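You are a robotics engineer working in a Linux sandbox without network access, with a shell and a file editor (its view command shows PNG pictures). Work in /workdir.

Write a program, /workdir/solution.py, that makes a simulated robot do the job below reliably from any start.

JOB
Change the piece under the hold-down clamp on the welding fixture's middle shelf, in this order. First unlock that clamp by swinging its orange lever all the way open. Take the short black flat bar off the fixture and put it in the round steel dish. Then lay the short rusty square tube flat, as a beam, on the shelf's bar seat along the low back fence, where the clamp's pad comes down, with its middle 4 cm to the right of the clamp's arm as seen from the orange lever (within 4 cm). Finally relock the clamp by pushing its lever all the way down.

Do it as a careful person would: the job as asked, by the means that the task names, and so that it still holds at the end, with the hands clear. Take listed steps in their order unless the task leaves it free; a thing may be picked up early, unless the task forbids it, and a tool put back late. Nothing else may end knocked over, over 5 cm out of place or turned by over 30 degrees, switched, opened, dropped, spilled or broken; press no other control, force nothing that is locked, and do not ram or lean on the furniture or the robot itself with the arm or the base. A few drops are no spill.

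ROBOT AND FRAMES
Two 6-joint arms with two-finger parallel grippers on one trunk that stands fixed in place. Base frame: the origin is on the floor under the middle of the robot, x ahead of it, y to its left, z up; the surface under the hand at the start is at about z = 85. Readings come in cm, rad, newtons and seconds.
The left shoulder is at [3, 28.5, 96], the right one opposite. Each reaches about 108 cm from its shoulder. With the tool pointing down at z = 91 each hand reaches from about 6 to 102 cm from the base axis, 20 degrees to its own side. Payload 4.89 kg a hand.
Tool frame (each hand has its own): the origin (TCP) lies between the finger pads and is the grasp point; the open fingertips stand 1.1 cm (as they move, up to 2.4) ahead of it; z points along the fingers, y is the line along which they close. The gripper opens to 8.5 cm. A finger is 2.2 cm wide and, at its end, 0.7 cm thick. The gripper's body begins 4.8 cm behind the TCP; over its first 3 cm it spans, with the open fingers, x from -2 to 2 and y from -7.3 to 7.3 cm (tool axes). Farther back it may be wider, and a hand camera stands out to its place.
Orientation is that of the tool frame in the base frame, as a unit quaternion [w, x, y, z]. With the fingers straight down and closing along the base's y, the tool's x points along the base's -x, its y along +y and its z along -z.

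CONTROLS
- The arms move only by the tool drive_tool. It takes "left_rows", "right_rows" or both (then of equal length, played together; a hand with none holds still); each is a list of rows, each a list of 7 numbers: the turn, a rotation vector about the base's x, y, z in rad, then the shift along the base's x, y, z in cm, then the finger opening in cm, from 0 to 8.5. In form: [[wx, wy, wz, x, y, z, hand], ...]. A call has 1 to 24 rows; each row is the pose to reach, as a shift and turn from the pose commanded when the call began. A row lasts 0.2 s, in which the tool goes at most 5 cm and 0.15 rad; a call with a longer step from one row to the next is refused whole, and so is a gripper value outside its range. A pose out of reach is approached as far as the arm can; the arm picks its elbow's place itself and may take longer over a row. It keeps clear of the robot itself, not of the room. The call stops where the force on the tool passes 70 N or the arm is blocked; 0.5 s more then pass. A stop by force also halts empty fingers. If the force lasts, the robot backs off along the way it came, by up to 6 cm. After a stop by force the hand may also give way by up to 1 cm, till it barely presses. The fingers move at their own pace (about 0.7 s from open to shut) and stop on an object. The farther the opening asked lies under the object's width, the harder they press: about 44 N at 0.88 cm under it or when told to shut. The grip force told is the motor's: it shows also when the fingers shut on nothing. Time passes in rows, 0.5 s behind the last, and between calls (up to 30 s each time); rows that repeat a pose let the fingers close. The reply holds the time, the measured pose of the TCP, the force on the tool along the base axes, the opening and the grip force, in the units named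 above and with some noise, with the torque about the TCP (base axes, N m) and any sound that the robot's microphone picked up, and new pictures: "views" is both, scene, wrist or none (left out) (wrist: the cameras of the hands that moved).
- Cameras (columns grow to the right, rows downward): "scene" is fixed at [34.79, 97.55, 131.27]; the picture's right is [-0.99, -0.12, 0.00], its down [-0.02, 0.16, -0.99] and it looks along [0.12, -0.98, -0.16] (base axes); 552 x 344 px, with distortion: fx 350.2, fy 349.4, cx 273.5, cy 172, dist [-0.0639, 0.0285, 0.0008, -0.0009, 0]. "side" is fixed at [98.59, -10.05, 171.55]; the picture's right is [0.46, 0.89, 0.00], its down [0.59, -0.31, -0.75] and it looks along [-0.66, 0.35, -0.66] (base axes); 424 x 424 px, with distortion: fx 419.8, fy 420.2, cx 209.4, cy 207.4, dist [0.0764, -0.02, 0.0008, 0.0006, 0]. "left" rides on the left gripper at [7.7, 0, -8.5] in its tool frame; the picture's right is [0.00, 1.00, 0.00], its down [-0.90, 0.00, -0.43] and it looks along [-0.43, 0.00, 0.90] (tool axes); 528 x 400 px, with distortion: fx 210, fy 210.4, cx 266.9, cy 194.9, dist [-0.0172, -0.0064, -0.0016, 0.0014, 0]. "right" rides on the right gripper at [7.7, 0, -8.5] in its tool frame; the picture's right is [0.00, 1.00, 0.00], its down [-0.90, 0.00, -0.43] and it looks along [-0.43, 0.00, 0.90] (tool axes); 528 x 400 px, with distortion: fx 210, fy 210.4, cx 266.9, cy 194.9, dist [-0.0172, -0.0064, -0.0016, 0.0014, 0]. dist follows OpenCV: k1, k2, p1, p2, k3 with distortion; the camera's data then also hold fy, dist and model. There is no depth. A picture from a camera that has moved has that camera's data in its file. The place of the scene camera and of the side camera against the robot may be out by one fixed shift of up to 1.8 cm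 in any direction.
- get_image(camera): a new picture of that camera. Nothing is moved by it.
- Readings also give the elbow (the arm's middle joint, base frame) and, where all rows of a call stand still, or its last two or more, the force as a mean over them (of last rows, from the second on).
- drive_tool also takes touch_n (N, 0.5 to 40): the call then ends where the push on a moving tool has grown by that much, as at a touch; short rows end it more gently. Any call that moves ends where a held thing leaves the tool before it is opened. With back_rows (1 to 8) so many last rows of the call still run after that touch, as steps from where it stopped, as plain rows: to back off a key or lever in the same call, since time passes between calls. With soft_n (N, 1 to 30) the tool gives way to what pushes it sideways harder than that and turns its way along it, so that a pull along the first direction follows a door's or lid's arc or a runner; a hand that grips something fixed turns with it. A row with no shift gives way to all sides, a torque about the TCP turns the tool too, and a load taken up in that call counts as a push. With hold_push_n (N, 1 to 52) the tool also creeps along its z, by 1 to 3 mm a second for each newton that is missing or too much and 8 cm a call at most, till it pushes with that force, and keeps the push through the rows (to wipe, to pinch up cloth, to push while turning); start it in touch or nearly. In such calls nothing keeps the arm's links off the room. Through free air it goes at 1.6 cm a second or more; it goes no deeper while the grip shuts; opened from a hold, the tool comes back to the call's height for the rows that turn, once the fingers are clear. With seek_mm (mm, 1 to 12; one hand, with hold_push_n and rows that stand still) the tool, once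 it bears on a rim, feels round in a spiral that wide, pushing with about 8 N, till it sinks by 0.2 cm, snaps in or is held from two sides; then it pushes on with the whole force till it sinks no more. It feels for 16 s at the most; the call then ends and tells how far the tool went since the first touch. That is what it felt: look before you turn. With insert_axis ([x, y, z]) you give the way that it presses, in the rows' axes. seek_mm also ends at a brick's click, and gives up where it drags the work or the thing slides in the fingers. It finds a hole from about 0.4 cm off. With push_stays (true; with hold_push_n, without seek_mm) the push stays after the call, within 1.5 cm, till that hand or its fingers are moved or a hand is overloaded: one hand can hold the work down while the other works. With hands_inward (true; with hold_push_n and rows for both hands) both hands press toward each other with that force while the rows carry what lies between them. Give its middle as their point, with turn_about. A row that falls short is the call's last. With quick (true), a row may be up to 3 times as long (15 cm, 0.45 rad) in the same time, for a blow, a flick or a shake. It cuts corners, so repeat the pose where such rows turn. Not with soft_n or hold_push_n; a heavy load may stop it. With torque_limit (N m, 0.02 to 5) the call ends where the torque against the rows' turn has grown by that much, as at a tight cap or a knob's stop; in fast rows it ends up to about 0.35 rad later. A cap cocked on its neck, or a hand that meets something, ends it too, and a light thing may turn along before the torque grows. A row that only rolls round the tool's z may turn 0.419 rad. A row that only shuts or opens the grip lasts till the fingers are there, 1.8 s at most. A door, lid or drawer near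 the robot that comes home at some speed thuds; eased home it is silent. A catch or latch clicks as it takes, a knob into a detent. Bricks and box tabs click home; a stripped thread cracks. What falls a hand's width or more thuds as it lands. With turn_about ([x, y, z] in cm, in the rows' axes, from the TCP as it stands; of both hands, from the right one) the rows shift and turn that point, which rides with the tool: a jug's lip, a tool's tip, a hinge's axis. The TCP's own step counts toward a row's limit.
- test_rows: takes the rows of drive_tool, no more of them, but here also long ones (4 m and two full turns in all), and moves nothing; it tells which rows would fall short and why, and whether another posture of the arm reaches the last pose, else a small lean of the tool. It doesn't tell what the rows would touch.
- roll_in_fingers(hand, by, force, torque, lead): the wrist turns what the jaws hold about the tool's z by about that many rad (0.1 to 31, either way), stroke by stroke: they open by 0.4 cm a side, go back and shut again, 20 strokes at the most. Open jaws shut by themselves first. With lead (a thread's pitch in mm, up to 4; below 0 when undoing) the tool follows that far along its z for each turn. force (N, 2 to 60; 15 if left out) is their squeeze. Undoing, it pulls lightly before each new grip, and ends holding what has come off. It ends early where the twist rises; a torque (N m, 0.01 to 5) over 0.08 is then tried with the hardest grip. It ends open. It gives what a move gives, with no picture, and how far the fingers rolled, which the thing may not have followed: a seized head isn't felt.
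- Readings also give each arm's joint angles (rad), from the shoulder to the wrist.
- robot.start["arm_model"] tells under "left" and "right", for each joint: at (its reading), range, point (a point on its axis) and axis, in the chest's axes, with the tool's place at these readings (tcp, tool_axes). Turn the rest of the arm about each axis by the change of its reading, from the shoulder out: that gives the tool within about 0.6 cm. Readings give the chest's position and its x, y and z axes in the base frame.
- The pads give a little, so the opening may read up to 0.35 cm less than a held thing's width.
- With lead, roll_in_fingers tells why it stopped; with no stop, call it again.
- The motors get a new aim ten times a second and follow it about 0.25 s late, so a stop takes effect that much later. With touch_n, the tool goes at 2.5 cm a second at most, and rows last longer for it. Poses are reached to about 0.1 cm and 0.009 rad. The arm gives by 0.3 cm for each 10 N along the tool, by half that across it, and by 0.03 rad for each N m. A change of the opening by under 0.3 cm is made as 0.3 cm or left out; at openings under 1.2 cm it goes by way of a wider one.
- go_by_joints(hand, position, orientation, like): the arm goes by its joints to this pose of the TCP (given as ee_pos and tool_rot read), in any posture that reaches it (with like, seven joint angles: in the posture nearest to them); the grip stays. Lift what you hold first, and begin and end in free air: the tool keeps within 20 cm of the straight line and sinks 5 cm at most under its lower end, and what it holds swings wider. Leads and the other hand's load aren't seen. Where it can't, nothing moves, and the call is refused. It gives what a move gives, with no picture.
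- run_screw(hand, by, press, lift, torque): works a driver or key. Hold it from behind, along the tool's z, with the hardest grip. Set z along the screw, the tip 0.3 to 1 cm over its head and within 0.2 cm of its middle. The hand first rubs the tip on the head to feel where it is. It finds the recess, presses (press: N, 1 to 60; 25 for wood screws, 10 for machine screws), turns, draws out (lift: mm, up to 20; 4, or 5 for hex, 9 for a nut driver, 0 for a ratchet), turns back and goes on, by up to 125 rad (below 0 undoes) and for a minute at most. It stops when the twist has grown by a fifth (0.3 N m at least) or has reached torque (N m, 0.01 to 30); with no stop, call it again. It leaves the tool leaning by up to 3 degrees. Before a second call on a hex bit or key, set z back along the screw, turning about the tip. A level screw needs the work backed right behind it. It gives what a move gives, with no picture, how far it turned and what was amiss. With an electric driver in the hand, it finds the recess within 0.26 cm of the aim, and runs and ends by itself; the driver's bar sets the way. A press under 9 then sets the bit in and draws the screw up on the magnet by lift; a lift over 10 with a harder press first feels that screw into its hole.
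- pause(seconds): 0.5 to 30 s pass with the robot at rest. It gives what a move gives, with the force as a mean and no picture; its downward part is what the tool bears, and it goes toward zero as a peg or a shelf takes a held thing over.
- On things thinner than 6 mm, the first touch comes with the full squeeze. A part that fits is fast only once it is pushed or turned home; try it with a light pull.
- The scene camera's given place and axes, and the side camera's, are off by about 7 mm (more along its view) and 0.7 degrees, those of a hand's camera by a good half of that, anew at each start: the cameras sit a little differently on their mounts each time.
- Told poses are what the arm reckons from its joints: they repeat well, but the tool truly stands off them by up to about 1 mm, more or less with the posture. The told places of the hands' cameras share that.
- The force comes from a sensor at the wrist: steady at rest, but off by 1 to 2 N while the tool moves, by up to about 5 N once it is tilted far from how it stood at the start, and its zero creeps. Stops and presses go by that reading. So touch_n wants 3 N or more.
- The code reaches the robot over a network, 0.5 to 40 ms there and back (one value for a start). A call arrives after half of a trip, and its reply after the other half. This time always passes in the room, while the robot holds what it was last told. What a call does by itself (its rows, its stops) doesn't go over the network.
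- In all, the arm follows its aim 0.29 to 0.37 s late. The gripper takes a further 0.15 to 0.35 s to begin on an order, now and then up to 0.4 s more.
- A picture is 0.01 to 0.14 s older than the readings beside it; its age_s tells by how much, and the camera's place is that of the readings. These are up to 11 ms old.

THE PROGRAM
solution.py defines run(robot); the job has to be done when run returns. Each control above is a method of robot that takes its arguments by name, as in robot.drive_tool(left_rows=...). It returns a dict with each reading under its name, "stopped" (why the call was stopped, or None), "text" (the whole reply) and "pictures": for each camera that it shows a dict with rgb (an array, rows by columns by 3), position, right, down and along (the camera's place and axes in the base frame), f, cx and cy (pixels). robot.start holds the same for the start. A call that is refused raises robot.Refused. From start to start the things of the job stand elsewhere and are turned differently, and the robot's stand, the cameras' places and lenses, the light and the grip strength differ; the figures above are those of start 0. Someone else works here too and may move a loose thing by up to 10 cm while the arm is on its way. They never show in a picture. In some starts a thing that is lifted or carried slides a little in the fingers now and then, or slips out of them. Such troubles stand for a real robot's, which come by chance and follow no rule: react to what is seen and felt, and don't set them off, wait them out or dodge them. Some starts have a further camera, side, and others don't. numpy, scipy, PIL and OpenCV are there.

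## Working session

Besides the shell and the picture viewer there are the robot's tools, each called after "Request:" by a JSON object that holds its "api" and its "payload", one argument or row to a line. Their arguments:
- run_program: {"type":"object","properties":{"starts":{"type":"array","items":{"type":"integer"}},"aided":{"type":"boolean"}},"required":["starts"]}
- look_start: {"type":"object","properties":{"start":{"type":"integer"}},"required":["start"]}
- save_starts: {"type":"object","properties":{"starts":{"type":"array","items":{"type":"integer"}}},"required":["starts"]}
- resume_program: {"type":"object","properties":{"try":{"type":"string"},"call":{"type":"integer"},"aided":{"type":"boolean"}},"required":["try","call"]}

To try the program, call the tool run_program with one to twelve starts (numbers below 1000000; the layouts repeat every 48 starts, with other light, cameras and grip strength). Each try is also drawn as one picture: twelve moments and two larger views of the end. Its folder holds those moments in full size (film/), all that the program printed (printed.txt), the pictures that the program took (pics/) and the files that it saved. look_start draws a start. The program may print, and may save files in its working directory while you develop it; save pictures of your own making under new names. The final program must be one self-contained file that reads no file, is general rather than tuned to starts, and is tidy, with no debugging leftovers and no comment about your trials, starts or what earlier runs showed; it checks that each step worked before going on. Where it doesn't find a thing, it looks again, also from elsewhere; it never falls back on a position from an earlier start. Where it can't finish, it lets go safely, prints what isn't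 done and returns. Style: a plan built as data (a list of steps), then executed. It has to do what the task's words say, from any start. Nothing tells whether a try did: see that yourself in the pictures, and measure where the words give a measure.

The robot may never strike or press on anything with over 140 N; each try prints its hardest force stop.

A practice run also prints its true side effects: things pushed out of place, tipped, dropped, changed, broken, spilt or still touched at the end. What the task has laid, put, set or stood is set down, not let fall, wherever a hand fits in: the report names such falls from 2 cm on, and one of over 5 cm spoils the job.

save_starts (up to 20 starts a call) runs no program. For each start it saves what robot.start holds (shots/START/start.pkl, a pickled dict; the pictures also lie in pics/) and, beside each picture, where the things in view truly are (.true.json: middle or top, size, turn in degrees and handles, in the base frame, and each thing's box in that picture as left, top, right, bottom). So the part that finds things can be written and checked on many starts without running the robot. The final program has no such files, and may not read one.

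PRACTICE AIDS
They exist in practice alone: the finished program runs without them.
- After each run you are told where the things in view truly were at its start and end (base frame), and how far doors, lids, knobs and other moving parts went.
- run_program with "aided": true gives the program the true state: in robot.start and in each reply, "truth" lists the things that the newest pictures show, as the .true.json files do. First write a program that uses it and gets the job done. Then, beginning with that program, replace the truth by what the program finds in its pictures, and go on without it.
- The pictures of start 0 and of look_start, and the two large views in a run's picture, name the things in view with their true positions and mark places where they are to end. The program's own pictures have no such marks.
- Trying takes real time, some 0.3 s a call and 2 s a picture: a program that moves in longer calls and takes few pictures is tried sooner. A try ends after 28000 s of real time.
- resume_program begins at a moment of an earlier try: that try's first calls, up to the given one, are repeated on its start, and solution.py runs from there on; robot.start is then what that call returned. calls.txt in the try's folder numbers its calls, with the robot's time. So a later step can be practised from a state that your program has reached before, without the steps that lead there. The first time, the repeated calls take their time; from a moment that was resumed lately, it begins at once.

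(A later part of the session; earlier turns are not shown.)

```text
truly, at the start (base frame, cm): middle clamp lever middle [47.8, 18.8, 116.8], turned to -0.0 degrees (shut 0.0, open 58.0); flat bar middle [64.0, 15.0, 112.9], turned -90.0 degrees; steel parts dish middle [37.4, -16.0, 87.1], turned 144.0 degrees; rusty tube end middle [38.1, 9.8, 86.3], turned -142.0 degrees; crossbar seat top [65.4, 20.1, 112.3], turned -90.0 degrees; right clamp bar middle [61.3, -11.0, 138.7], turned to 0.0 degrees (shut -1.0, open 82.0); right push clamp lever middle [64.7, -18.6, 133.5], turned to 0.0 degrees (shut 0.0, open 98.0); right clamp lever middle [62.9, -24.5, 138.7], turned to -0.0 degrees (shut 0.0, open 58.0); middle clamp bar middle [61.4, 18.8, 118.2], turned to -0.0 degrees (shut -1.0, open 82.0); left clamp bar middle [61.3, 51.2, 138.1], turned to 0.0 degrees (shut -1.0, open 82.0); foot plate middle [65.9, -7.6, 104.8], turned -90.0 degrees; left push clamp lever middle [62.1, 53.6, 133.6], turned to 98.0 degrees (shut 0.0, open 98.0)
truly, at the end (base frame, cm): middle clamp lever middle [47.8, 18.8, 116.8], turned to -0.0 degrees (shut 0.0, open 58.0); flat bar middle [37.4, -16.0, 87.4], turned 120.0 degrees; steel parts dish middle [37.4, -16.0, 87.1], turned 144.0 degrees; rusty tube end middle [65.3, 14.6, 113.6], turned -90.0 degrees; crossbar seat top [65.4, 20.1, 112.3], turned -90.0 degrees; left clamp bar middle [61.3, 51.2, 138.1], turned to -0.0 degrees (shut -1.0, open 82.0); left push clamp lever middle [62.1, 53.6, 133.6], turned to 98.0 degrees (shut 0.0, open 98.0); left push clamp plunger middle [66.1, 52.0, 133.6], slid to 1.21 (shut -0.1, open 1.4); left clamp lever middle [62.9, 64.7, 138.1], turned to 0.0 degrees (shut 0.0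, open 58.0); right clamp lever middle [62.9, -24.5, 138.7], turned to 0.0 degrees (shut 0.0, open 58.0); foot plate middle [32.4, -45.0, 91.3], turned -90.0 degrees; right push clamp lever middle [64.7, -18.6, 133.5], turned to 0.0 degrees (shut 0.0, open 98.0); foot plate middle [33.3, -45.2, 90.7], turned -90.0 degrees; foot plate middle [65.4, 46.8, 104.8], turned -90.0 degrees; middle clamp bar middle [61.4, 18.8, 118.2], turned to 0.0 degrees (shut -1.0, open 82.0); foot plate middle [33.0, -45.2, 90.1], turned -90.0 degrees
truly, parts that move: middle clamp lever turns from 0 (shut) to 58 (open) degrees: -0 at the start, -0 to 58 on the way, -0 at the end; right clamp bar turns from -1 (shut) to 82 (open) degrees: 0 at the start, 0 to 0 on the way, -0 at the end; right push clamp lever turns from 0 (shut) to 98 (open) degrees: 0 at the start, 0 to 0 on the way, 0 at the end; right clamp lever turns from 0 (shut) to 58 (open) degrees: -0 at the start, -0 to -0 on the way, 0 at the end; middle clamp bar turns from -1 (shut) to 82 (open) degrees: -0 at the start, -0 to 79.7 on the way, 0 at the end; left clamp bar turns from -1 (shut) to 82 (open) degrees: 0 at the start, 0 to 0 on the way, -0 at the end; left push clamp lever turns from 0 (shut) to 98 (open) degrees: 98 at the start, 98 to 98 on the way, 98 at the end; left push clamp plunger slides from -1 (shut) to 14 (open) mm: 12.1 at the start, 12.1 to 12.1 on the way, 12.1 at the end
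Done: find the fixture.
Done: unlock the middle clamp.
Done: put the flat bar in the dish.
The square tube slipped out of the left hand.
Trying to lay the tube on the bar seat: the square tube has to be taken again.
Trying to lay the tube on the bar seat: the left arm was held up: stopped in row 7 (left hand): the held thing left the tool; the commanded pose is now the measured one.
The square tube slipped out of the left hand.
The square tube slipped out of the left hand.
Trying to lay the tube on the bar seat: the square tube has to be taken again.
Done: lay the tube on the bar seat.
Done: relock the middle clamp.
Done: see that both pieces are still in place.
Done: take the hands away.

start 1138: the program ran to its end; ended at 298 s after 127 calls; force stops 0; side effects: none; picture: runs/053_start1138/film.png
truly, at the start (base frame, cm): middle clamp lever middle [42.8, 18.8, 116.8], turned to -0.0 degrees (shut 0.0, open 58.0); flat bar middle [59.0, 15.0, 112.9], turned -90.0 degrees; steel parts dish middle [28.0, -5.0, 87.1], turned 178.0 degrees; rusty tube end middle [37.3, 28.1, 86.3], turned 143.0 degrees; crossbar seat top [60.4, 20.1, 112.3], turned -90.0 degrees; right clamp bar middle [56.3, -11.0, 138.7], turned to 0.0 degrees (shut -1.0, open 82.0); right push clamp lever middle [59.7, -18.6, 133.5], turned to 0.0 degrees (shut 0.0, open 98.0); left clamp bar middle [56.3, 51.2, 138.1], turned to 0.0 degrees (shut -1.0, open 82.0); left push clamp lever middle [57.1, 53.6, 133.6], turned to 98.0 degrees (shut 0.0, open 98.0); middle clamp bar middle [56.4, 18.8, 118.2], turned to -0.0 degrees (shut -1.0, open 82.0); foot plate middle [60.9, -7.6, 104.8], turned -90.0 degrees; left clamp lever middle [57.9, 64.7, 138.1], turned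 to -0.0 degrees (shut 0.0, open 58.0); foot plate middle [60.4, 46.8, 104.8], turned -90.0 degrees
truly, at the end (base frame, cm): middle clamp lever middle [42.8, 18.8, 116.8], turned to -0.0 degrees (shut 0.0, open 58.0); flat bar middle [28.0, -5.0, 87.4], turned -75.0 degrees; steel parts dish middle [28.0, -5.0, 87.1], turned 178.0 degrees; rusty tube end middle [60.3, 14.8, 113.6], turned -90.0 degrees; crossbar seat top [60.4, 20.1, 112.3], turned -90.0 degrees; left clamp bar middle [56.3, 51.2, 138.1], turned to -0.0 degrees (shut -1.0, open 82.0); left push clamp lever middle [57.1, 53.6, 133.6], turned to 98.0 degrees (shut 0.0, open 98.0); left clamp lever middle [57.9, 64.7, 138.1], turned to 0.0 degrees (shut 0.0, open 58.0); foot plate middle [60.4, 46.8, 104.8], turned -90.0 degrees; middle clamp bar middle [56.4, 18.8, 118.2], turned to 0.0 degrees (shut -1.0, open 82.0); foot plate middle [27.4, -45.0, 91.3], turned -90.0 degrees; foot plate middle [28.3, -45.2, 90.7], turned -90.0 degrees; right clamp bar middle [56.3, -11.0, 138.7], turned to -0.0 degrees (shut -1.0, open 82.0); foot plate middle [28.0, -45.2, 90.1], turned -90.0 degrees
truly, parts that move: middle clamp lever turns from 0 (shut) to 58 (open) degrees: -0 at the start, -0 to 57.9 on the way, -0 at the end; right clamp bar turns from -1 (shut) to 82 (open) degrees: 0 at the start, 0 to 0 on the way, -0 at the end; right push clamp lever turns from 0 (shut) to 98 (open) degrees: 0 at the start, 0 to 0 on the way, 0 at the end; left clamp bar turns from -1 (shut) to 82 (open) degrees: 0 at the start, 0 to 0 on the way, -0 at the end; left push clamp lever turns from 0 (shut) to 98 (open) degrees: 98 at the start, 98 to 98 on the way, 98 at the end; middle clamp bar turns from -1 (shut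) to 82 (open) degrees: -0 at the start, -0 to 79.5 on the way, 0 at the end; left clamp lever turns from 0 (shut) to 58 (open) degrees: -0 at the start, -0 to -0 on the way, 0 at the end; torch trigger slides from 0 (shut) to 5 (open) mm: -0 at the start, -0 to -0 on the way, -0 at the end
Done: find the fixture.
Done: unlock the middle clamp.
Done: put the flat bar in the dish.
Done: lay the tube on the bar seat.
Done: relock the middle clamp.
Done: see that both pieces are still in place.
Done: take the hands away.

start 1139: the program ran to its end; ended at 366 s after 162 calls; force stops 0; side effects: none; picture: runs/053_start1139/film.png
truly, at the start (base frame, cm): middle clamp lever middle [52.8, 18.8, 116.8], turned to -0.0 degrees (shut 0.0, open 58.0); flat bar middle [69.0, 15.0, 112.9], turned -90.0 degrees; steel parts dish middle [39.4, -22.1, 87.1], turned -111.0 degrees; rusty tube end middle [35.9, 19.5, 86.3], turned -111.0 degrees; crossbar seat top [70.4, 20.1, 112.3], turned -90.0 degrees; right clamp bar middle [66.3, -11.0, 138.7], turned to 0.0 degrees (shut -1.0, open 82.0); right push clamp lever middle [69.7, -18.6, 133.5], turned to 0.0 degrees (shut 0.0, open 98.0); right clamp lever middle [67.9, -24.5, 138.7], turned to -0.0 degrees (shut 0.0, open 58.0); left clamp bar middle [66.3, 51.2, 138.1], turned to 0.0 degrees (shut -1.0, open 82.0); middle clamp bar middle [66.4, 18.8, 118.2], turned to -0.0 degrees (shut -1.0, open 82.0); left push clamp lever middle [67.1, 53.6, 133.6], turned to 98.0 degrees (shut 0.0, open 98.0); left push clamp plunger middle [71.1, 52.0, 133.6], slid to 1.21 (shut -0.1, open 1.4)
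truly, at the end (base frame, cm): middle clamp lever middle [52.8, 18.8, 116.8], turned to -0.0 degrees (shut 0.0, open 58.0); flat bar middle [39.2, -22.2, 87.2], turned -75.0 degrees; steel parts dish middle [39.4, -22.2, 87.1], turned -110.0 degrees; rusty tube end middle [70.3, 14.8, 113.6], turned -90.0 degrees; crossbar seat top [70.4, 20.1, 112.3], turned -90.0 degrees; left clamp bar middle [66.3, 51.2, 138.1], turned to -0.0 degrees (shut -1.0, open 82.0); left push clamp lever middle [67.1, 53.6, 133.6], turned to 98.0 degrees (shut 0.0, open 98.0); left push clamp plunger middle [71.1, 52.0, 133.6], slid to 1.21 (shut -0.1, open 1.4); left clamp lever middle [67.9, 64.7, 138.1], turned to 0.0 degrees (shut 0.0, open 58.0); right clamp lever middle [67.9, -24.5, 138.7], turned to 0.0 degrees (shut 0.0, open 58.0); foot plate middle [37.4, -45.0, 91.3], turned -90.0 degrees; foot plate middle [38.3, -45.2, 90.7], turned -90.0 degrees; foot plate middle [38.0, -45.2, 90.1], turned -90.0 degrees; foot plate middle [37.5, -45.1, 89.5], turned -88.0 degrees
truly, parts that move: middle clamp lever turns from 0 (shut) to 58 (open) degrees: -0 at the start, -0 to 57.9 on the way, -0 at the end; right clamp bar turns from -1 (shut) to 82 (open) degrees: 0 at the start, 0 to 0 on the way, -0 at the end; right push clamp lever turns from 0 (shut) to 98 (open) degrees: 0 at the start, 0 to 0 on the way, 0 at the end; right clamp lever turns from 0 (shut) to 58 (open) degrees: -0 at the start, -0 to -0 on the way, 0 at the end; left clamp bar turns from -1 (shut) to 82 (open) degrees: 0 at the start, 0 to 0 on the way, -0 at the end; middle clamp bar turns from -1 (shut) to 82 (open) degrees: -0 at the start, -0 to 79.6 on the way, 0 at the end; left push clamp lever turns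 from 0 (shut) to 98 (open) degrees: 98 at the start, 98 to 98 on the way, 98 at the end; left push clamp plunger slides from -1 (shut) to 14 (open) mm: 12.1 at the start, 12.1 to 12.1 on the way, 12.1 at the end
Done: find the fixture.
Done: unlock the middle clamp.
Trying to put the flat bar in the dish: the hand touched something on its way to the flat bar.
Done: put the flat bar in the dish.
Done: lay the tube on the bar seat.
Done: relock the middle clamp.
Done: see that both pieces are still in place.
Done: take the hands away.

start 1140: the program ran to its end; ended at 299 s after 128 calls; force stops 0; side effects: none; picture: runs/053_start1140/film.png
truly, at the start (base frame, cm): middle clamp lever middle [47.8, 13.8, 116.8], turned to -0.0 degrees (shut 0.0, open 58.0); flat bar middle [64.0, 10.0, 112.9], turned -90.0 degrees; steel parts dish middle [32.9, -17.6, 87.1], turned -151.0 degrees; rusty tube end middle [44.6, 12.0, 86.3], turned 78.0 degrees; crossbar seat top [65.4, 15.1, 112.3], turned -90.0 degrees; right clamp bar middle [61.3, -16.0, 138.7], turned to 0.0 degrees (shut -1.0, open 82.0); right push clamp lever middle [64.7, -23.6, 133.5], turned to 0.0 degrees (shut 0.0, open 98.0); right clamp lever middle [62.9, -29.5, 138.7], turned to -0.0 degrees (shut 0.0, open 58.0); middle clamp bar middle [61.4, 13.8, 118.2], turned to -0.0 degrees (shut -1.0, open 82.0); left clamp bar middle [61.3, 46.2, 138.1], turned to 0.0 degrees (shut -1.0, open 82.0); left push clamp lever middle [62.1, 48.6, 133.6], turned to 98.0 degrees (shut 0.0, open 98.0); foot plate middle [65.9, -12.6, 104.8], turned -90.0 degrees; left push clamp plunger middle [66.1, 47.0, 133.6], slid to 1.21 (shut -0.1, open 1.4)
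truly, at the end (base frame, cm): middle clamp lever middle [47.8, 13.8, 116.8], turned to -0.0 degrees (shut 0.0, open 58.0); flat bar middle [32.9, -17.6, 87.4], turned 135.0 degrees; steel parts dish middle [32.9, -17.6, 87.1], turned -151.0 degrees; rusty tube end middle [65.3, 9.8, 113.6], turned 90.0 degrees; crossbar seat top [65.4, 15.1, 112.3], turned -90.0 degrees; left clamp bar middle [61.3, 46.2, 138.1], turned to -0.0 degrees (shut -1.0, open 82.0); left push clamp lever middle [62.1, 48.6, 133.6], turned to 98.0 degrees (shut 0.0, open 98.0); left clamp lever middle [62.9, 59.7, 138.1], turned to 0.0 degrees (shut 0.0, open 58.0); foot plate middle [32.4, -50.0, 91.3], turned -90.0 degrees; foot plate middle [33.3, -50.2, 90.7], turned -90.0 degrees; foot plate middle [33.0, -50.2, 90.1], turned -90.0 degrees; foot plate middle [65.4, 41.8, 104.8], turned -90.0 degrees; foot plate middle [32.5, -50.1, 89.5], turned -88.0 degrees
truly, parts that move: middle clamp lever turns from 0 (shut) to 58 (open) degrees: -0 at the start, -0 to 58 on the way, -0 at the end; right clamp bar turns from -1 (shut) to 82 (open) degrees: 0 at the start, 0 to 0 on the way, -0 at the end; right push clamp lever turns from 0 (shut) to 98 (open) degrees: 0 at the start, 0 to 0 on the way, 0 at the end; right clamp lever turns from 0 (shut) to 58 (open) degrees: -0 at the start, -0 to -0 on the way, 0 at the end; middle clamp bar turns from -1 (shut) to 82 (open) degrees: -0 at the start, -0 to 79.7 on the way, 0 at the end; left clamp bar turns from -1 (shut) to 82 (open) degrees: 0 at the start, 0 to 0 on the way, -0 at the end; left push clamp lever turns from 0 (shut) to 98 (open) degrees: 98 at the start, 98 to 98 on the way, 98 at the end; left push clamp plunger slides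 from -1 (shut) to 14 (open) mm: 12.1 at the start, 12.1 to 12.1 on the way, 12.1 at the end
Done: find the fixture.
Done: unlock the middle clamp.
Done: put the flat bar in the dish.
Done: lay the tube on the bar seat.
Done: relock the middle clamp.
Done: see that both pieces are still in place.
Done: take the hands away.

start 1141: the program ran to its end; ended at 294 s after 130 calls; force stops 0; side effects: none; picture: runs/053_start1141/film.png
truly, at the start (base frame, cm): middle clamp lever middle [42.8, 8.8, 116.8], turned to -0.0 degrees (shut 0.0, open 58.0); flat bar middle [59.0, 5.0, 112.9], turned -90.0 degrees; steel parts dish middle [27.6, -15.0, 87.1], turned 105.0 degrees; rusty tube end middle [31.3, 11.9, 86.3], turned 36.0 degrees; crossbar seat top [60.4, 10.1, 112.3], turned -90.0 degrees; right clamp bar middle [56.3, -21.0, 138.7], turned to 0.0 degrees (shut -1.0, open 82.0); right push clamp lever middle [59.7, -28.6, 133.5], turned to 0.0 degrees (shut 0.0, open 98.0); middle clamp bar middle [56.4, 8.8, 118.2], turned to -0.0 degrees (shut -1.0, open 82.0); left clamp bar middle [56.3, 41.2, 138.1], turned to 0.0 degrees (shut -1.0, open 82.0); right clamp lever middle [57.9, -34.5, 138.7], turned to -0.0 degrees (shut 0.0, open 58.0); left push clamp lever middle [57.1, 43.6, 133.6], turned to 98.0 degrees (shut 0.0, open 98.0); left push clamp plunger middle [61.1, 42.0, 133.6], slid to 1.21 (shut -0.1, open 1.4); foot plate middle [60.9, -17.6, 104.8], turned -90.0 degrees; welding fixture middle [58.7, 9.8, 115.6], turned -90.0 degrees
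truly, at the end (base frame, cm): middle clamp lever middle [42.8, 8.8, 116.8], turned to -0.0 degrees (shut 0.0, open 58.0); flat bar middle [27.5, -15.0, 87.4], turned 180.0 degrees; steel parts dish middle [27.6, -15.0, 87.1], turned 105.0 degrees; rusty tube end middle [60.4, 4.8, 113.6], turned 90.0 degrees; crossbar seat top [60.4, 10.1, 112.3], turned -90.0 degrees; left push clamp lever middle [57.1, 43.6, 133.6], turned to 98.0 degrees (shut 0.0, open 98.0); left clamp bar middle [56.3, 41.2, 138.1], turned to -0.0 degrees (shut -1.0, open 82.0); right clamp lever middle [57.9, -34.5, 138.7], turned to 0.0 degrees (shut 0.0, open 58.0); right push clamp lever middle [59.7, -28.6, 133.5], turned to 0.0 degrees (shut 0.0, open 98.0); right clamp bar middle [56.3, -21.0, 138.7], turned to -0.0 degrees (shut -1.0, open 82.0); foot plate middle [60.4, 36.8, 104.8], turned -90.0 degrees; foot plate middle [27.4, -55.0, 91.3], turned -90.0 degrees; foot plate middle [28.3, -55.2, 90.7], turned -90.0 degrees; foot plate middle [28.0, -55.2, 90.1], turned -90.0 degrees
truly, parts that move: middle clamp lever turns from 0 (shut) to 58 (open) degrees: -0 at the start, -0 to 58 on the way, -0 at the end; right clamp bar turns from -1 (shut) to 82 (open) degrees: 0 at the start, 0 to 0 on the way, -0 at the end; right push clamp lever turns from 0 (shut) to 98 (open) degrees: 0 at the start, 0 to 0 on the way, 0 at the end; middle clamp bar turns from -1 (shut) to 82 (open) degrees: -0 at the start, -0 to 79.7 on the way, 0 at the end; left clamp bar turns from -1 (shut) to 82 (open) degrees: 0 at the start, 0 to 0 on the way, -0 at the end; right clamp lever turns from 0 (shut) to 58 (open) degrees: -0 at the start, -0 to -0 on the way, 0 at the end; left push clamp lever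 turns from 0 (shut) to 98 (open) degrees: 98 at the start, 98 to 98 on the way, 98 at the end; left push clamp plunger slides from -1 (shut) to 14 (open) mm: 12.1 at the start, 12.1 to 12.1 on the way, 12.1 at the end
Done: find the fixture.
Done: unlock the middle clamp.
Done: put the flat bar in the dish.
Done: lay the tube on the bar seat.
Done: relock the middle clamp.
Done: see that both pieces are still in place.
Done: take the hands away.

start 1142: the program ran to its end; ended at 284 s after 125 calls; force stops 0; side effects: none; picture: runs/053_start1142/film.png
truly, at the start (base frame, cm): middle clamp lever middle [47.8, 18.8, 116.8], turned to -0.0 degrees (shut 0.0, open 58.0); flat bar middle [64.0, 15.0, 112.9], turned -90.0 degrees; steel parts dish middle [36.2, -12.8, 87.1], turned 22.0 degrees; rusty tube end middle [29.7, 19.1, 86.3], turned 61.0 degrees; crossbar seat top [65.4, 20.1, 112.3], turned -90.0 degrees; right clamp bar middle [61.3, -11.0, 138.7], turned to 0.0 degrees (shut -1.0, open 82.0); right push clamp lever middle [64.7, -18.6, 133.5], turned to 0.0 degrees (shut 0.0, open 98.0); right clamp lever middle [62.9, -24.5, 138.7], turned to -0.0 degrees (shut 0.0, open 58.0); left clamp bar middle [61.3, 51.2, 138.1], turned to 0.0 degrees (shut -1.0, open 82.0); middle clamp bar middle [61.4, 18.8, 118.2], turned to -0.0 degrees (shut -1.0, open 82.0); left push clamp lever middle [62.1, 53.6, 133.6], turned to 98.0 degrees (shut 0.0, open 98.0); left push clamp plunger middle [66.1, 52.0, 133.6], slid to 1.21 (shut -0.1, open 1.4); foot plate middle [65.9, -7.6, 104.8], turned -90.0 degrees; left clamp lever middle [62.9, 64.7, 138.1], turned to -0.0 degrees (shut 0.0, open 58.0)
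truly, at the end (base frame, cm): middle clamp lever middle [47.8, 18.8, 116.8], turned to -0.0 degrees (shut 0.0, open 58.0); flat bar middle [36.3, -12.9, 87.4], turned -165.0 degrees; steel parts dish middle [36.2, -12.8, 87.1], turned 22.0 degrees; rusty tube end middle [65.3, 14.9, 113.6], turned 90.0 degrees; crossbar seat top [65.4, 20.1, 112.3], turned -90.0 degrees; left clamp bar middle [61.3, 51.2, 138.1], turned to -0.0 degrees (shut -1.0, open 82.0); left push clamp lever middle [62.1, 53.6, 133.6], turned to 98.0 degrees (shut 0.0, open 98.0); left push clamp plunger middle [66.1, 52.0, 133.6], slid to 1.21 (shut -0.1, open 1.4); left clamp lever middle [62.9, 64.7, 138.1], turned to 0.0 degrees (shut 0.0, open 58.0); right clamp lever middle [62.9, -24.5, 138.7], turned to 0.0 degrees (shut 0.0, open 58.0); foot plate middle [32.4, -45.0, 91.3], turned -90.0 degrees; right push clamp lever middle [64.7, -18.6, 133.5], turned to 0.0 degrees (shut 0.0, open 98.0); foot plate middle [33.3, -45.2, 90.7], turned -90.0 degrees; foot plate middle [65.4, 46.8, 104.8], turned -90.0 degrees; middle clamp bar middle [61.4, 18.8, 118.2], turned to 0.0 degrees (shut -1.0, open 82.0); foot plate middle [33.0, -45.2, 90.1], turned -90.0 degrees
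truly, parts that move: middle clamp lever turns from 0 (shut) to 58 (open) degrees: -0 at the start, -0 to 57.9 on the way, -0 at the end; right clamp bar turns from -1 (shut) to 82 (open) degrees: 0 at the start, 0 to 0 on the way, -0 at the end; right push clamp lever turns from 0 (shut) to 98 (open) degrees: 0 at the start, 0 to 0 on the way, 0 at the end; right clamp lever turns from 0 (shut) to 58 (open) degrees: -0 at the start, -0 to -0 on the way, 0 at the end; left clamp bar turns from -1 (shut) to 82 (open) degrees: 0 at the start, 0 to 0 on the way, -0 at the end; middle clamp bar turns from -1 (shut) to 82 (open) degrees: -0 at the start, -0 to 79.4 on the way, 0 at the end; left push clamp lever turns from 0 (shut) to 98 (open) degrees: 98 at the start, 98 to 98 on the way, 98 at the end; left push clamp plunger slides from -1 (shut) to 14 (open) mm: 12.1 at the start, 12.1 to 12.1 on the way, 12.1 at the end
Done: find the fixture.
Done: unlock the middle clamp.
Done: put the flat bar in the dish.
Done: lay the tube on the bar seat.
Done: relock the middle clamp.
Done: see that both pieces are still in place.
Done: take the hands away.

start 1143: the program ran to its end; ended at 304 s after 129 calls; force stops 0; side effects: none; picture: runs/053_start1143/film.png
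truly, at the start (base frame, cm): middle clamp lever middle [42.8, 18.8, 116.8], turned to -0.0 degrees (shut 0.0, open 58.0); flat bar middle [59.0, 15.0, 112.9], turned -90.0 degrees; steel parts dish middle [31.7, -22.0, 87.1], turned -95.0 degrees; rusty tube end middle [30.5, 16.5, 86.3], turned -115.0 degrees; crossbar seat top [60.4, 20.1, 112.3], turned -90.0 degrees; right clamp bar middle [56.3, -11.0, 138.7], turned to 0.0 degrees (shut -1.0, open 82.0); right push clamp lever middle [59.7, -18.6, 133.5], turned to 0.0 degrees (shut 0.0, open 98.0); right clamp lever middle [57.9, -24.5, 138.7], turned to -0.0 degrees (shut 0.0, open 58.0); middle clamp bar middle [56.4, 18.8, 118.2], turned to -0.0 degrees (shut -1.0, open 82.0); left clamp bar middle [56.3, 51.2, 138.1], turned to 0.0 degrees (shut -1.0, open 82.0); foot plate middle [60.9, -7.6, 104.8], turned -90.0 degrees; left push clamp lever middle [57.1, 53.6, 133.6], turned to 98.0 degrees (shut 0.0, open 98.0); left push clamp plunger middle [61.1, 52.0, 133.6], slid to 1.21 (shut -0.1, open 1.4); welding fixture middle [58.7, 19.8, 115.6], turned -90.0 degrees
truly, at the end (base frame, cm): middle clamp lever middle [42.8, 18.8, 116.8], turned to -0.0 degrees (shut 0.0, open 58.0); flat bar middle [31.6, -21.8, 87.1], turned 122.0 degrees; steel parts dish middle [31.6, -21.8, 87.1], turned -96.0 degrees; rusty tube end middle [60.4, 14.9, 113.6], turned -90.0 degrees; crossbar seat top [60.4, 20.1, 112.3], turned -90.0 degrees; left clamp bar middle [56.3, 51.2, 138.1], turned to -0.0 degrees (shut -1.0, open 82.0); left push clamp lever middle [57.1, 53.6, 133.6], turned to 98.0 degrees (shut 0.0, open 98.0); left push clamp plunger middle [61.1, 52.0, 133.6], slid to 1.21 (shut -0.1, open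 1.4); left clamp lever middle [57.9, 64.7, 138.1], turned to 0.0 degrees (shut 0.0, open 58.0); right clamp lever middle [57.9, -24.5, 138.7], turned to 0.0 degrees (shut 0.0, open 58.0); foot plate middle [60.4, 46.8, 104.8], turned -90.0 degrees; middle clamp bar middle [56.4, 18.8, 118.2], turned to 0.0 degrees (shut -1.0, open 82.0); foot plate middle [27.4, -45.0, 91.3], turned -90.0 degrees; foot plate middle [28.3, -45.2, 90.7], turned -90.0 degrees; right clamp bar middle [56.3, -11.0, 138.7], turned to -0.0 degrees (shut -1.0, open 82.0); foot plate middle [28.0, -45.2, 90.1], turned -90.0 degrees
truly, parts that move: middle clamp lever turns from 0 (shut) to 58 (open) degrees: -0 at the start, -0 to 58 on the way, -0 at the end; right clamp bar turns from -1 (shut) to 82 (open) degrees: 0 at the start, 0 to 0 on the way, -0 at the end; right push clamp lever turns from 0 (shut) to 98 (open) degrees: 0 at the start, 0 to 0 on the way, 0 at the end; right clamp lever turns from 0 (shut) to 58 (open) degrees: -0 at the start, -0 to -0 on the way, 0 at the end; middle clamp bar turns from -1 (shut) to 82 (open) degrees: -0 at the start, -0 to 79.8 on the way, 0 at the end; left clamp bar turns from -1 (shut) to 82 (open) degrees: 0 at the start, 0 to 0 on the way, -0 at the end; left push clamp lever turns from 0 (shut) to 98 (open) degrees: 98 at the start, 98 to 98 on the way, 98 at the end; left push clamp plunger slides from -1 (shut) to 14 (open) mm: 12.1 at the start, 12.1 to 12.1 on the way, 12.1 at the end
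Done: find the fixture.
Done: unlock the middle clamp.
Done: put the flat bar in the dish.
Done: lay the tube on the bar seat.
Done: relock the middle clamp.
Done: see that both pieces are still in place.
Done: take the hands away.

start 1144: the program ran to its end; ended at 396 s after 151 calls; force stops 0; side effects: none; picture: runs/053_start1144/film.png
truly, at the start (base frame, cm): middle clamp lever middle [77.8, 13.8, 116.8], turned to -0.0 degrees (shut 0.0, open 58.0); flat bar middle [94.0, 10.0, 112.9], turned -90.0 degrees; steel parts dish middle [66.3, -23.9, 87.1], turned -9.0 degrees; rusty tube end middle [73.7, 21.9, 86.3], turned -88.0 degrees; crossbar seat top [95.4, 15.1, 112.3], turned -90.0 degrees
truly, at the end (base frame, cm): middle clamp lever middle [77.8, 13.8, 116.8], turned to -0.0 degrees (shut 0.0, open 58.0); flat bar middle [66.2, -23.8, 87.1], turned 105.0 degrees; steel parts dish middle [66.2, -23.8, 87.1], turned -10.0 degrees; rusty tube end middle [95.3, 10.0, 113.6], turned 89.0 degrees; crossbar seat top [95.4, 15.1, 112.3], turned -90.0 degrees
truly, parts that move: middle clamp lever turns from 0 (shut) to 58 (open) degrees: -0 at the start, -0 to 57.8 on the way, -0 at the end; middle clamp bar turns from -1 (shut) to 82 (open) degrees: -0 at the start, -0 to 79.2 on the way, 0 at the end; right clamp bar turns from -1 (shut) to 82 (open) degrees: 0 at the start, 0 to 0 on the way, -0 at the end; right push clamp plunger slides from -1 (shut) to 14 (open) mm: 0 at the start, 0 to 0 on the way, -0 at the end; right push clamp lever turns from 0 (shut) to 98 (open) degrees: 0 at the start, 0 to 0 on the way, 0 at the end; right clamp lever turns from 0 (shut) to 58 (open) degrees: -0 at the start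, -0 to -0 on the way, 0 at the end; left clamp bar turns from -1 (shut) to 82 (open) degrees: 0 at the start, 0 to 0 on the way, -0 at the end; left push clamp lever turns from 0 (shut) to 98 (open) degrees: 98 at the start, 98 to 98 on the way, 98 at the end
Done: find the fixture.
Done: unlock the middle clamp.
Done: put the flat bar in the dish.
Done: lay the tube on the bar seat.
Done: relock the middle clamp.
Done: see that both pieces are still in place.
Done: take the hands away.

start 1145: the program ran to its end; ended at 319 s after 133 calls; force stops 0; side effects: none; picture: runs/053_start1145/film.png
truly, at the start (base frame, cm): middle clamp lever middle [47.8, 23.8, 116.8], turned to -0.0 degrees (shut 0.0, open 58.0); flat bar middle [64.0, 20.0, 112.9], turned -90.0 degrees; steel parts dish middle [34.3, -23.7, 87.1], turned -104.0 degrees; rusty tube end middle [40.7, 24.0, 86.3], turned -55.0 degrees; crossbar seat top [65.4, 25.1, 112.3], turned -90.0 degrees; right clamp bar middle [61.3, -6.0, 138.7], turned to 0.0 degrees (shut -1.0, open 82.0); right clamp lever middle [62.9, -19.5, 138.7], turned to -0.0 degrees (shut 0.0, open 58.0); right push clamp lever middle [64.7, -13.6, 133.5], turned to 0.0 degrees (shut 0.0, open 98.0); middle clamp bar middle [61.4, 23.8, 118.2], turned to -0.0 degrees (shut -1.0, open 82.0); left clamp bar middle [61.3, 56.2, 138.1], turned to 0.0 degrees (shut -1.0, open 82.0); left push clamp lever middle [62.1, 58.6, 133.6], turned to 98.0 degrees (shut 0.0, open 98.0); left push clamp plunger middle [66.1, 57.0, 133.6], slid to 1.21 (shut -0.1, open 1.4)
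truly, at the end (base frame, cm): middle clamp lever middle [47.8, 23.8, 116.8], turned to -0.0 degrees (shut 0.0, open 58.0); flat bar middle [34.2, -23.8, 87.4], turned -30.0 degrees; steel parts dish middle [34.3, -23.7, 87.1], turned -104.0 degrees; rusty tube end middle [65.3, 20.0, 113.6], turned 90.0 degrees; crossbar seat top [65.4, 25.1, 112.3], turned -90.0 degrees; left clamp bar middle [61.3, 56.2, 138.1], turned to -0.0 degrees (shut -1.0, open 82.0); left push clamp lever middle [62.1, 58.6, 133.6], turned to 98.0 degrees (shut 0.0, open 98.0); left push clamp plunger middle [66.1, 57.0, 133.6], slid to 1.21 (shut -0.1, open 1.4); left clamp lever middle [62.9, 69.7, 138.1], turned to 0.0 degrees (shut 0.0, open 58.0); middle clamp bar middle [61.4, 23.8, 118.2], turned to 0.0 degrees (shut -1.0, open 82.0); right clamp lever middle [62.9, -19.5, 138.7], turned to 0.0 degrees (shut 0.0, open 58.0); foot plate middle [32.4, -40.0, 91.3], turned -90.0 degrees; foot plate middle [65.4, 51.8, 104.8], turned -90.0 degrees; foot plate middle [33.3, -40.2, 90.7], turned -90.0 degrees; foot plate middle [33.0, -40.2, 90.1], turned -90.0 degrees
truly, parts that move: middle clamp lever turns from 0 (shut) to 58 (open) degrees: -0 at the start, -0 to 58 on the way, -0 at the end; right clamp bar turns from -1 (shut) to 82 (open) degrees: 0 at the start, 0 to 0 on the way, -0 at the end; right clamp lever turns from 0 (shut) to 58 (open) degrees: -0 at the start, -0 to -0 on the way, 0 at the end; right push clamp lever turns from 0 (shut) to 98 (open) degrees: 0 at the start, 0 to 0 on the way, 0 at the end; middle clamp bar turns from -1 (shut) to 82 (open) degrees: -0 at the start, -0 to 79.8 on the way, 0 at the end; left clamp bar turns from -1 (shut) to 82 (open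) degrees: 0 at the start, 0 to 0 on the way, -0 at the end; left push clamp lever turns from 0 (shut) to 98 (open) degrees: 98 at the start, 98 to 98 on the way, 98 at the end; left push clamp plunger slides from -1 (shut) to 14 (open) mm: 12.1 at the start, 12.1 to 12.1 on the way, 12.1 at the end
Done: find the fixture.
Done: unlock the middle clamp.
Done: put the flat bar in the dish.
Done: lay the tube on the bar seat.
Done: relock the middle clamp.
Done: see that both pieces are still in place.
Done: take the hands away.
```

View /workdir/runs/053_start1137/film.png

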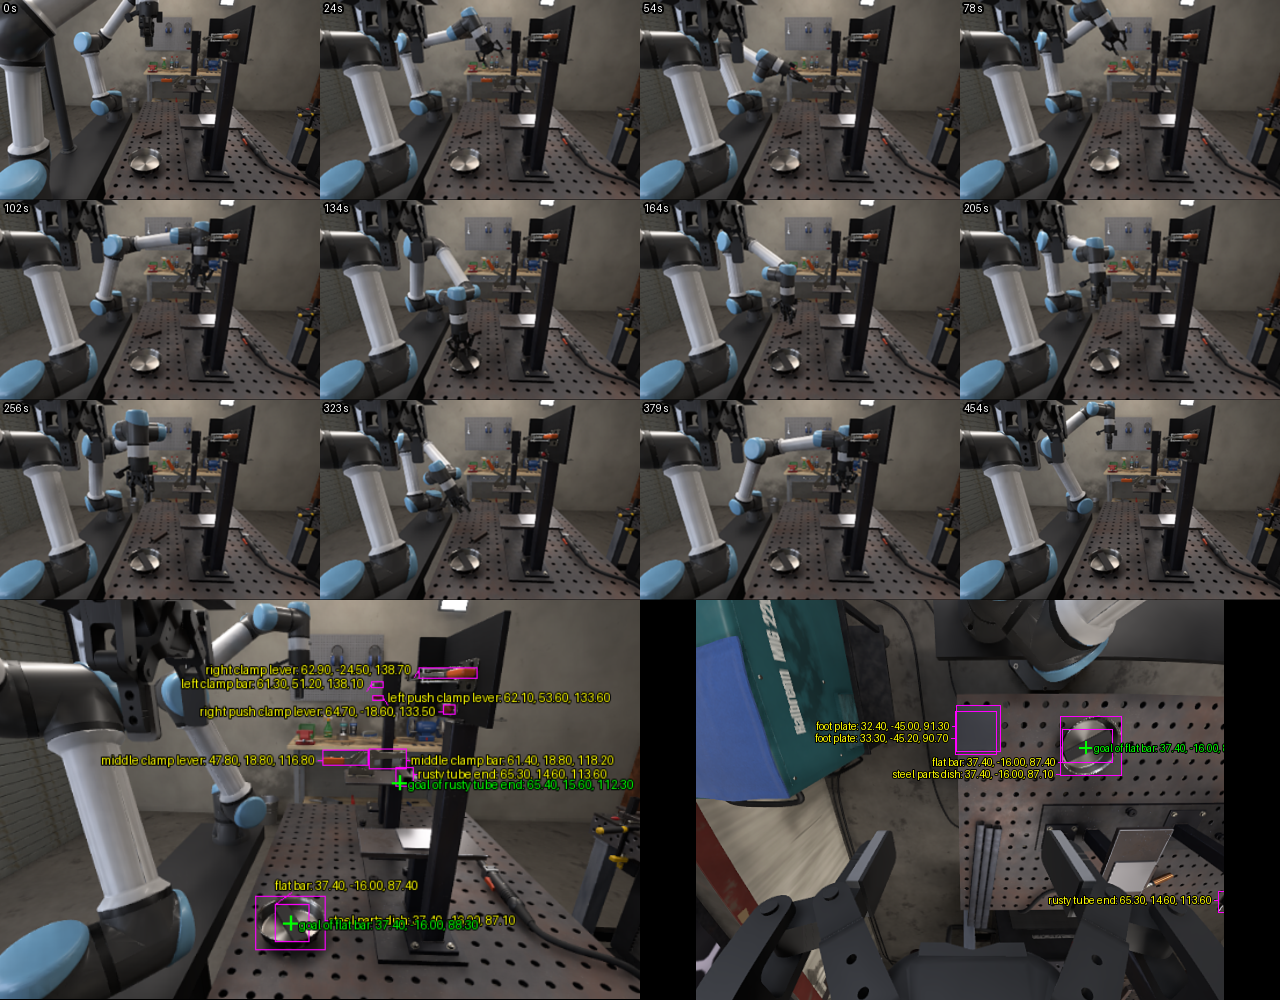

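```bash
cd /workdir; sed -n 30,75p runs/053_start1139/calls.txt | cut -c1-220; ls runs/053_start1139 runs/053_start1139/pics | head -60
```

```text
30 78.1 s drive_tool
31 79.7 s drive_tool
32 81.0 s drive_tool
33 81.0 s get_image
34 84.0 s drive_tool
35 84.0 s get_image
36 86.0 s drive_tool
37 87.2 s drive_tool
38 89.0 s drive_tool
39 89.0 s get_image
40 90.4 s drive_tool
41 93.4 s drive_tool
42 94.9 s drive_tool
43 95.8 s drive_tool
44 97.0 s drive_tool
45 98.4 s drive_tool
46 101.4 s drive_tool
47 103.8 s drive_tool
48 105.0 s drive_tool
49 106.2 s drive_tool
50 106.2 s get_image
51 109.0 s drive_tool
52 111.0 s drive_tool
53 111.1 s get_image
54 115.3 s drive_tool
55 116.5 s drive_tool
56 120.6 s drive_tool
57 122.6 s drive_tool
58 125.5 s drive_tool
59 127.7 s drive_tool
60 131.3 s drive_tool
61 136.7 s drive_tool
62 138.4 s drive_tool
63 142.0 s drive_tool
64 146.8 s drive_tool
65 149.3 s drive_tool
66 151.7 s drive_tool
67 154.7 s drive_tool
68 156.5 s drive_tool
69 157.8 s drive_tool
70 157.8 s get_image
71 160.3 s drive_tool
72 161.5 s drive_tool
73 163.1 s drive_tool
74 163.1 s get_image
75 164.5 s drive_tool
runs/053_start1139:
calls.txt
film
film.png
pics
printed.txt
solution.py

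runs/053_start1139/pics:
000_left.json
000_left.png
000_right.json
000_right.png
000_scene.json
000_scene.png
000_side.json
000_side.png
001_left.json
001_left.png
002_right.json
002_right.png
003_scene.json
003_scene.png
004_side.json
004_side.png
008_left.json
008_left.png
011_left.json
011_left.png
013_left.json
013_left.png
016_left.json
016_left.png
019_left.json
019_left.png
022_left.json
022_left.png
044_left.json
044_left.png
047_left.json
047_left.png
052_left.json
052_left.png
065_left.json
065_left.png
069_left.json
069_left.png
092_left.json
092_left.png
097_left.json
097_left.png
112_left.json
112_left.png
127_left.json
127_left.png
131_left.json
131_left.png
136_left.json
136_left.png
152_left.json
```

```bash
cd /workdir; python - <<'E'
from PIL import Image
import glob
d='runs/053_start1139/'
fs=[d+'pics/%s_left.png'%n for n in ('044','047','052','065')]
W=Image.new('RGB',(1056,800))
for i,f in enumerate(fs): W.paste(Image.open(f),(528*(i%2),400*(i//2)))
W.save('/tmp/v1139.png')
E
sed -n 24,40p runs/053_start1139/calls.txt; cat runs/053_start1139/pics/047_left.json | head -c 600
```

```text
24 61.0 s drive_tool
25 65.2 s drive_tool
26 66.4 s drive_tool
27 67.6 s drive_tool
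28 71.6 s drive_tool
29 75.1 s drive_tool
30 78.1 s drive_tool
31 79.7 s drive_tool
32 81.0 s drive_tool
33 81.0 s get_image
34 84.0 s drive_tool
35 84.0 s get_image
36 86.0 s drive_tool
37 87.2 s drive_tool
38 89.0 s drive_tool
39 89.0 s get_image
40 90.4 s drive_tool
{"position": [63.63, 1.76, 131.76], "right": [-0.9646, 0.0034, -0.2634], "down": [-0.1856, 0.7009, 0.6887], "along": [0.187, 0.7133, -0.6755], "f": 210.0, "cx": 266.9, "cy": 194.9, "fy": 210.4, "dist": [-0.0172, -0.0064, -0.0016, 0.0014, 0], "model": "radial", "age_s": 0.026}
```

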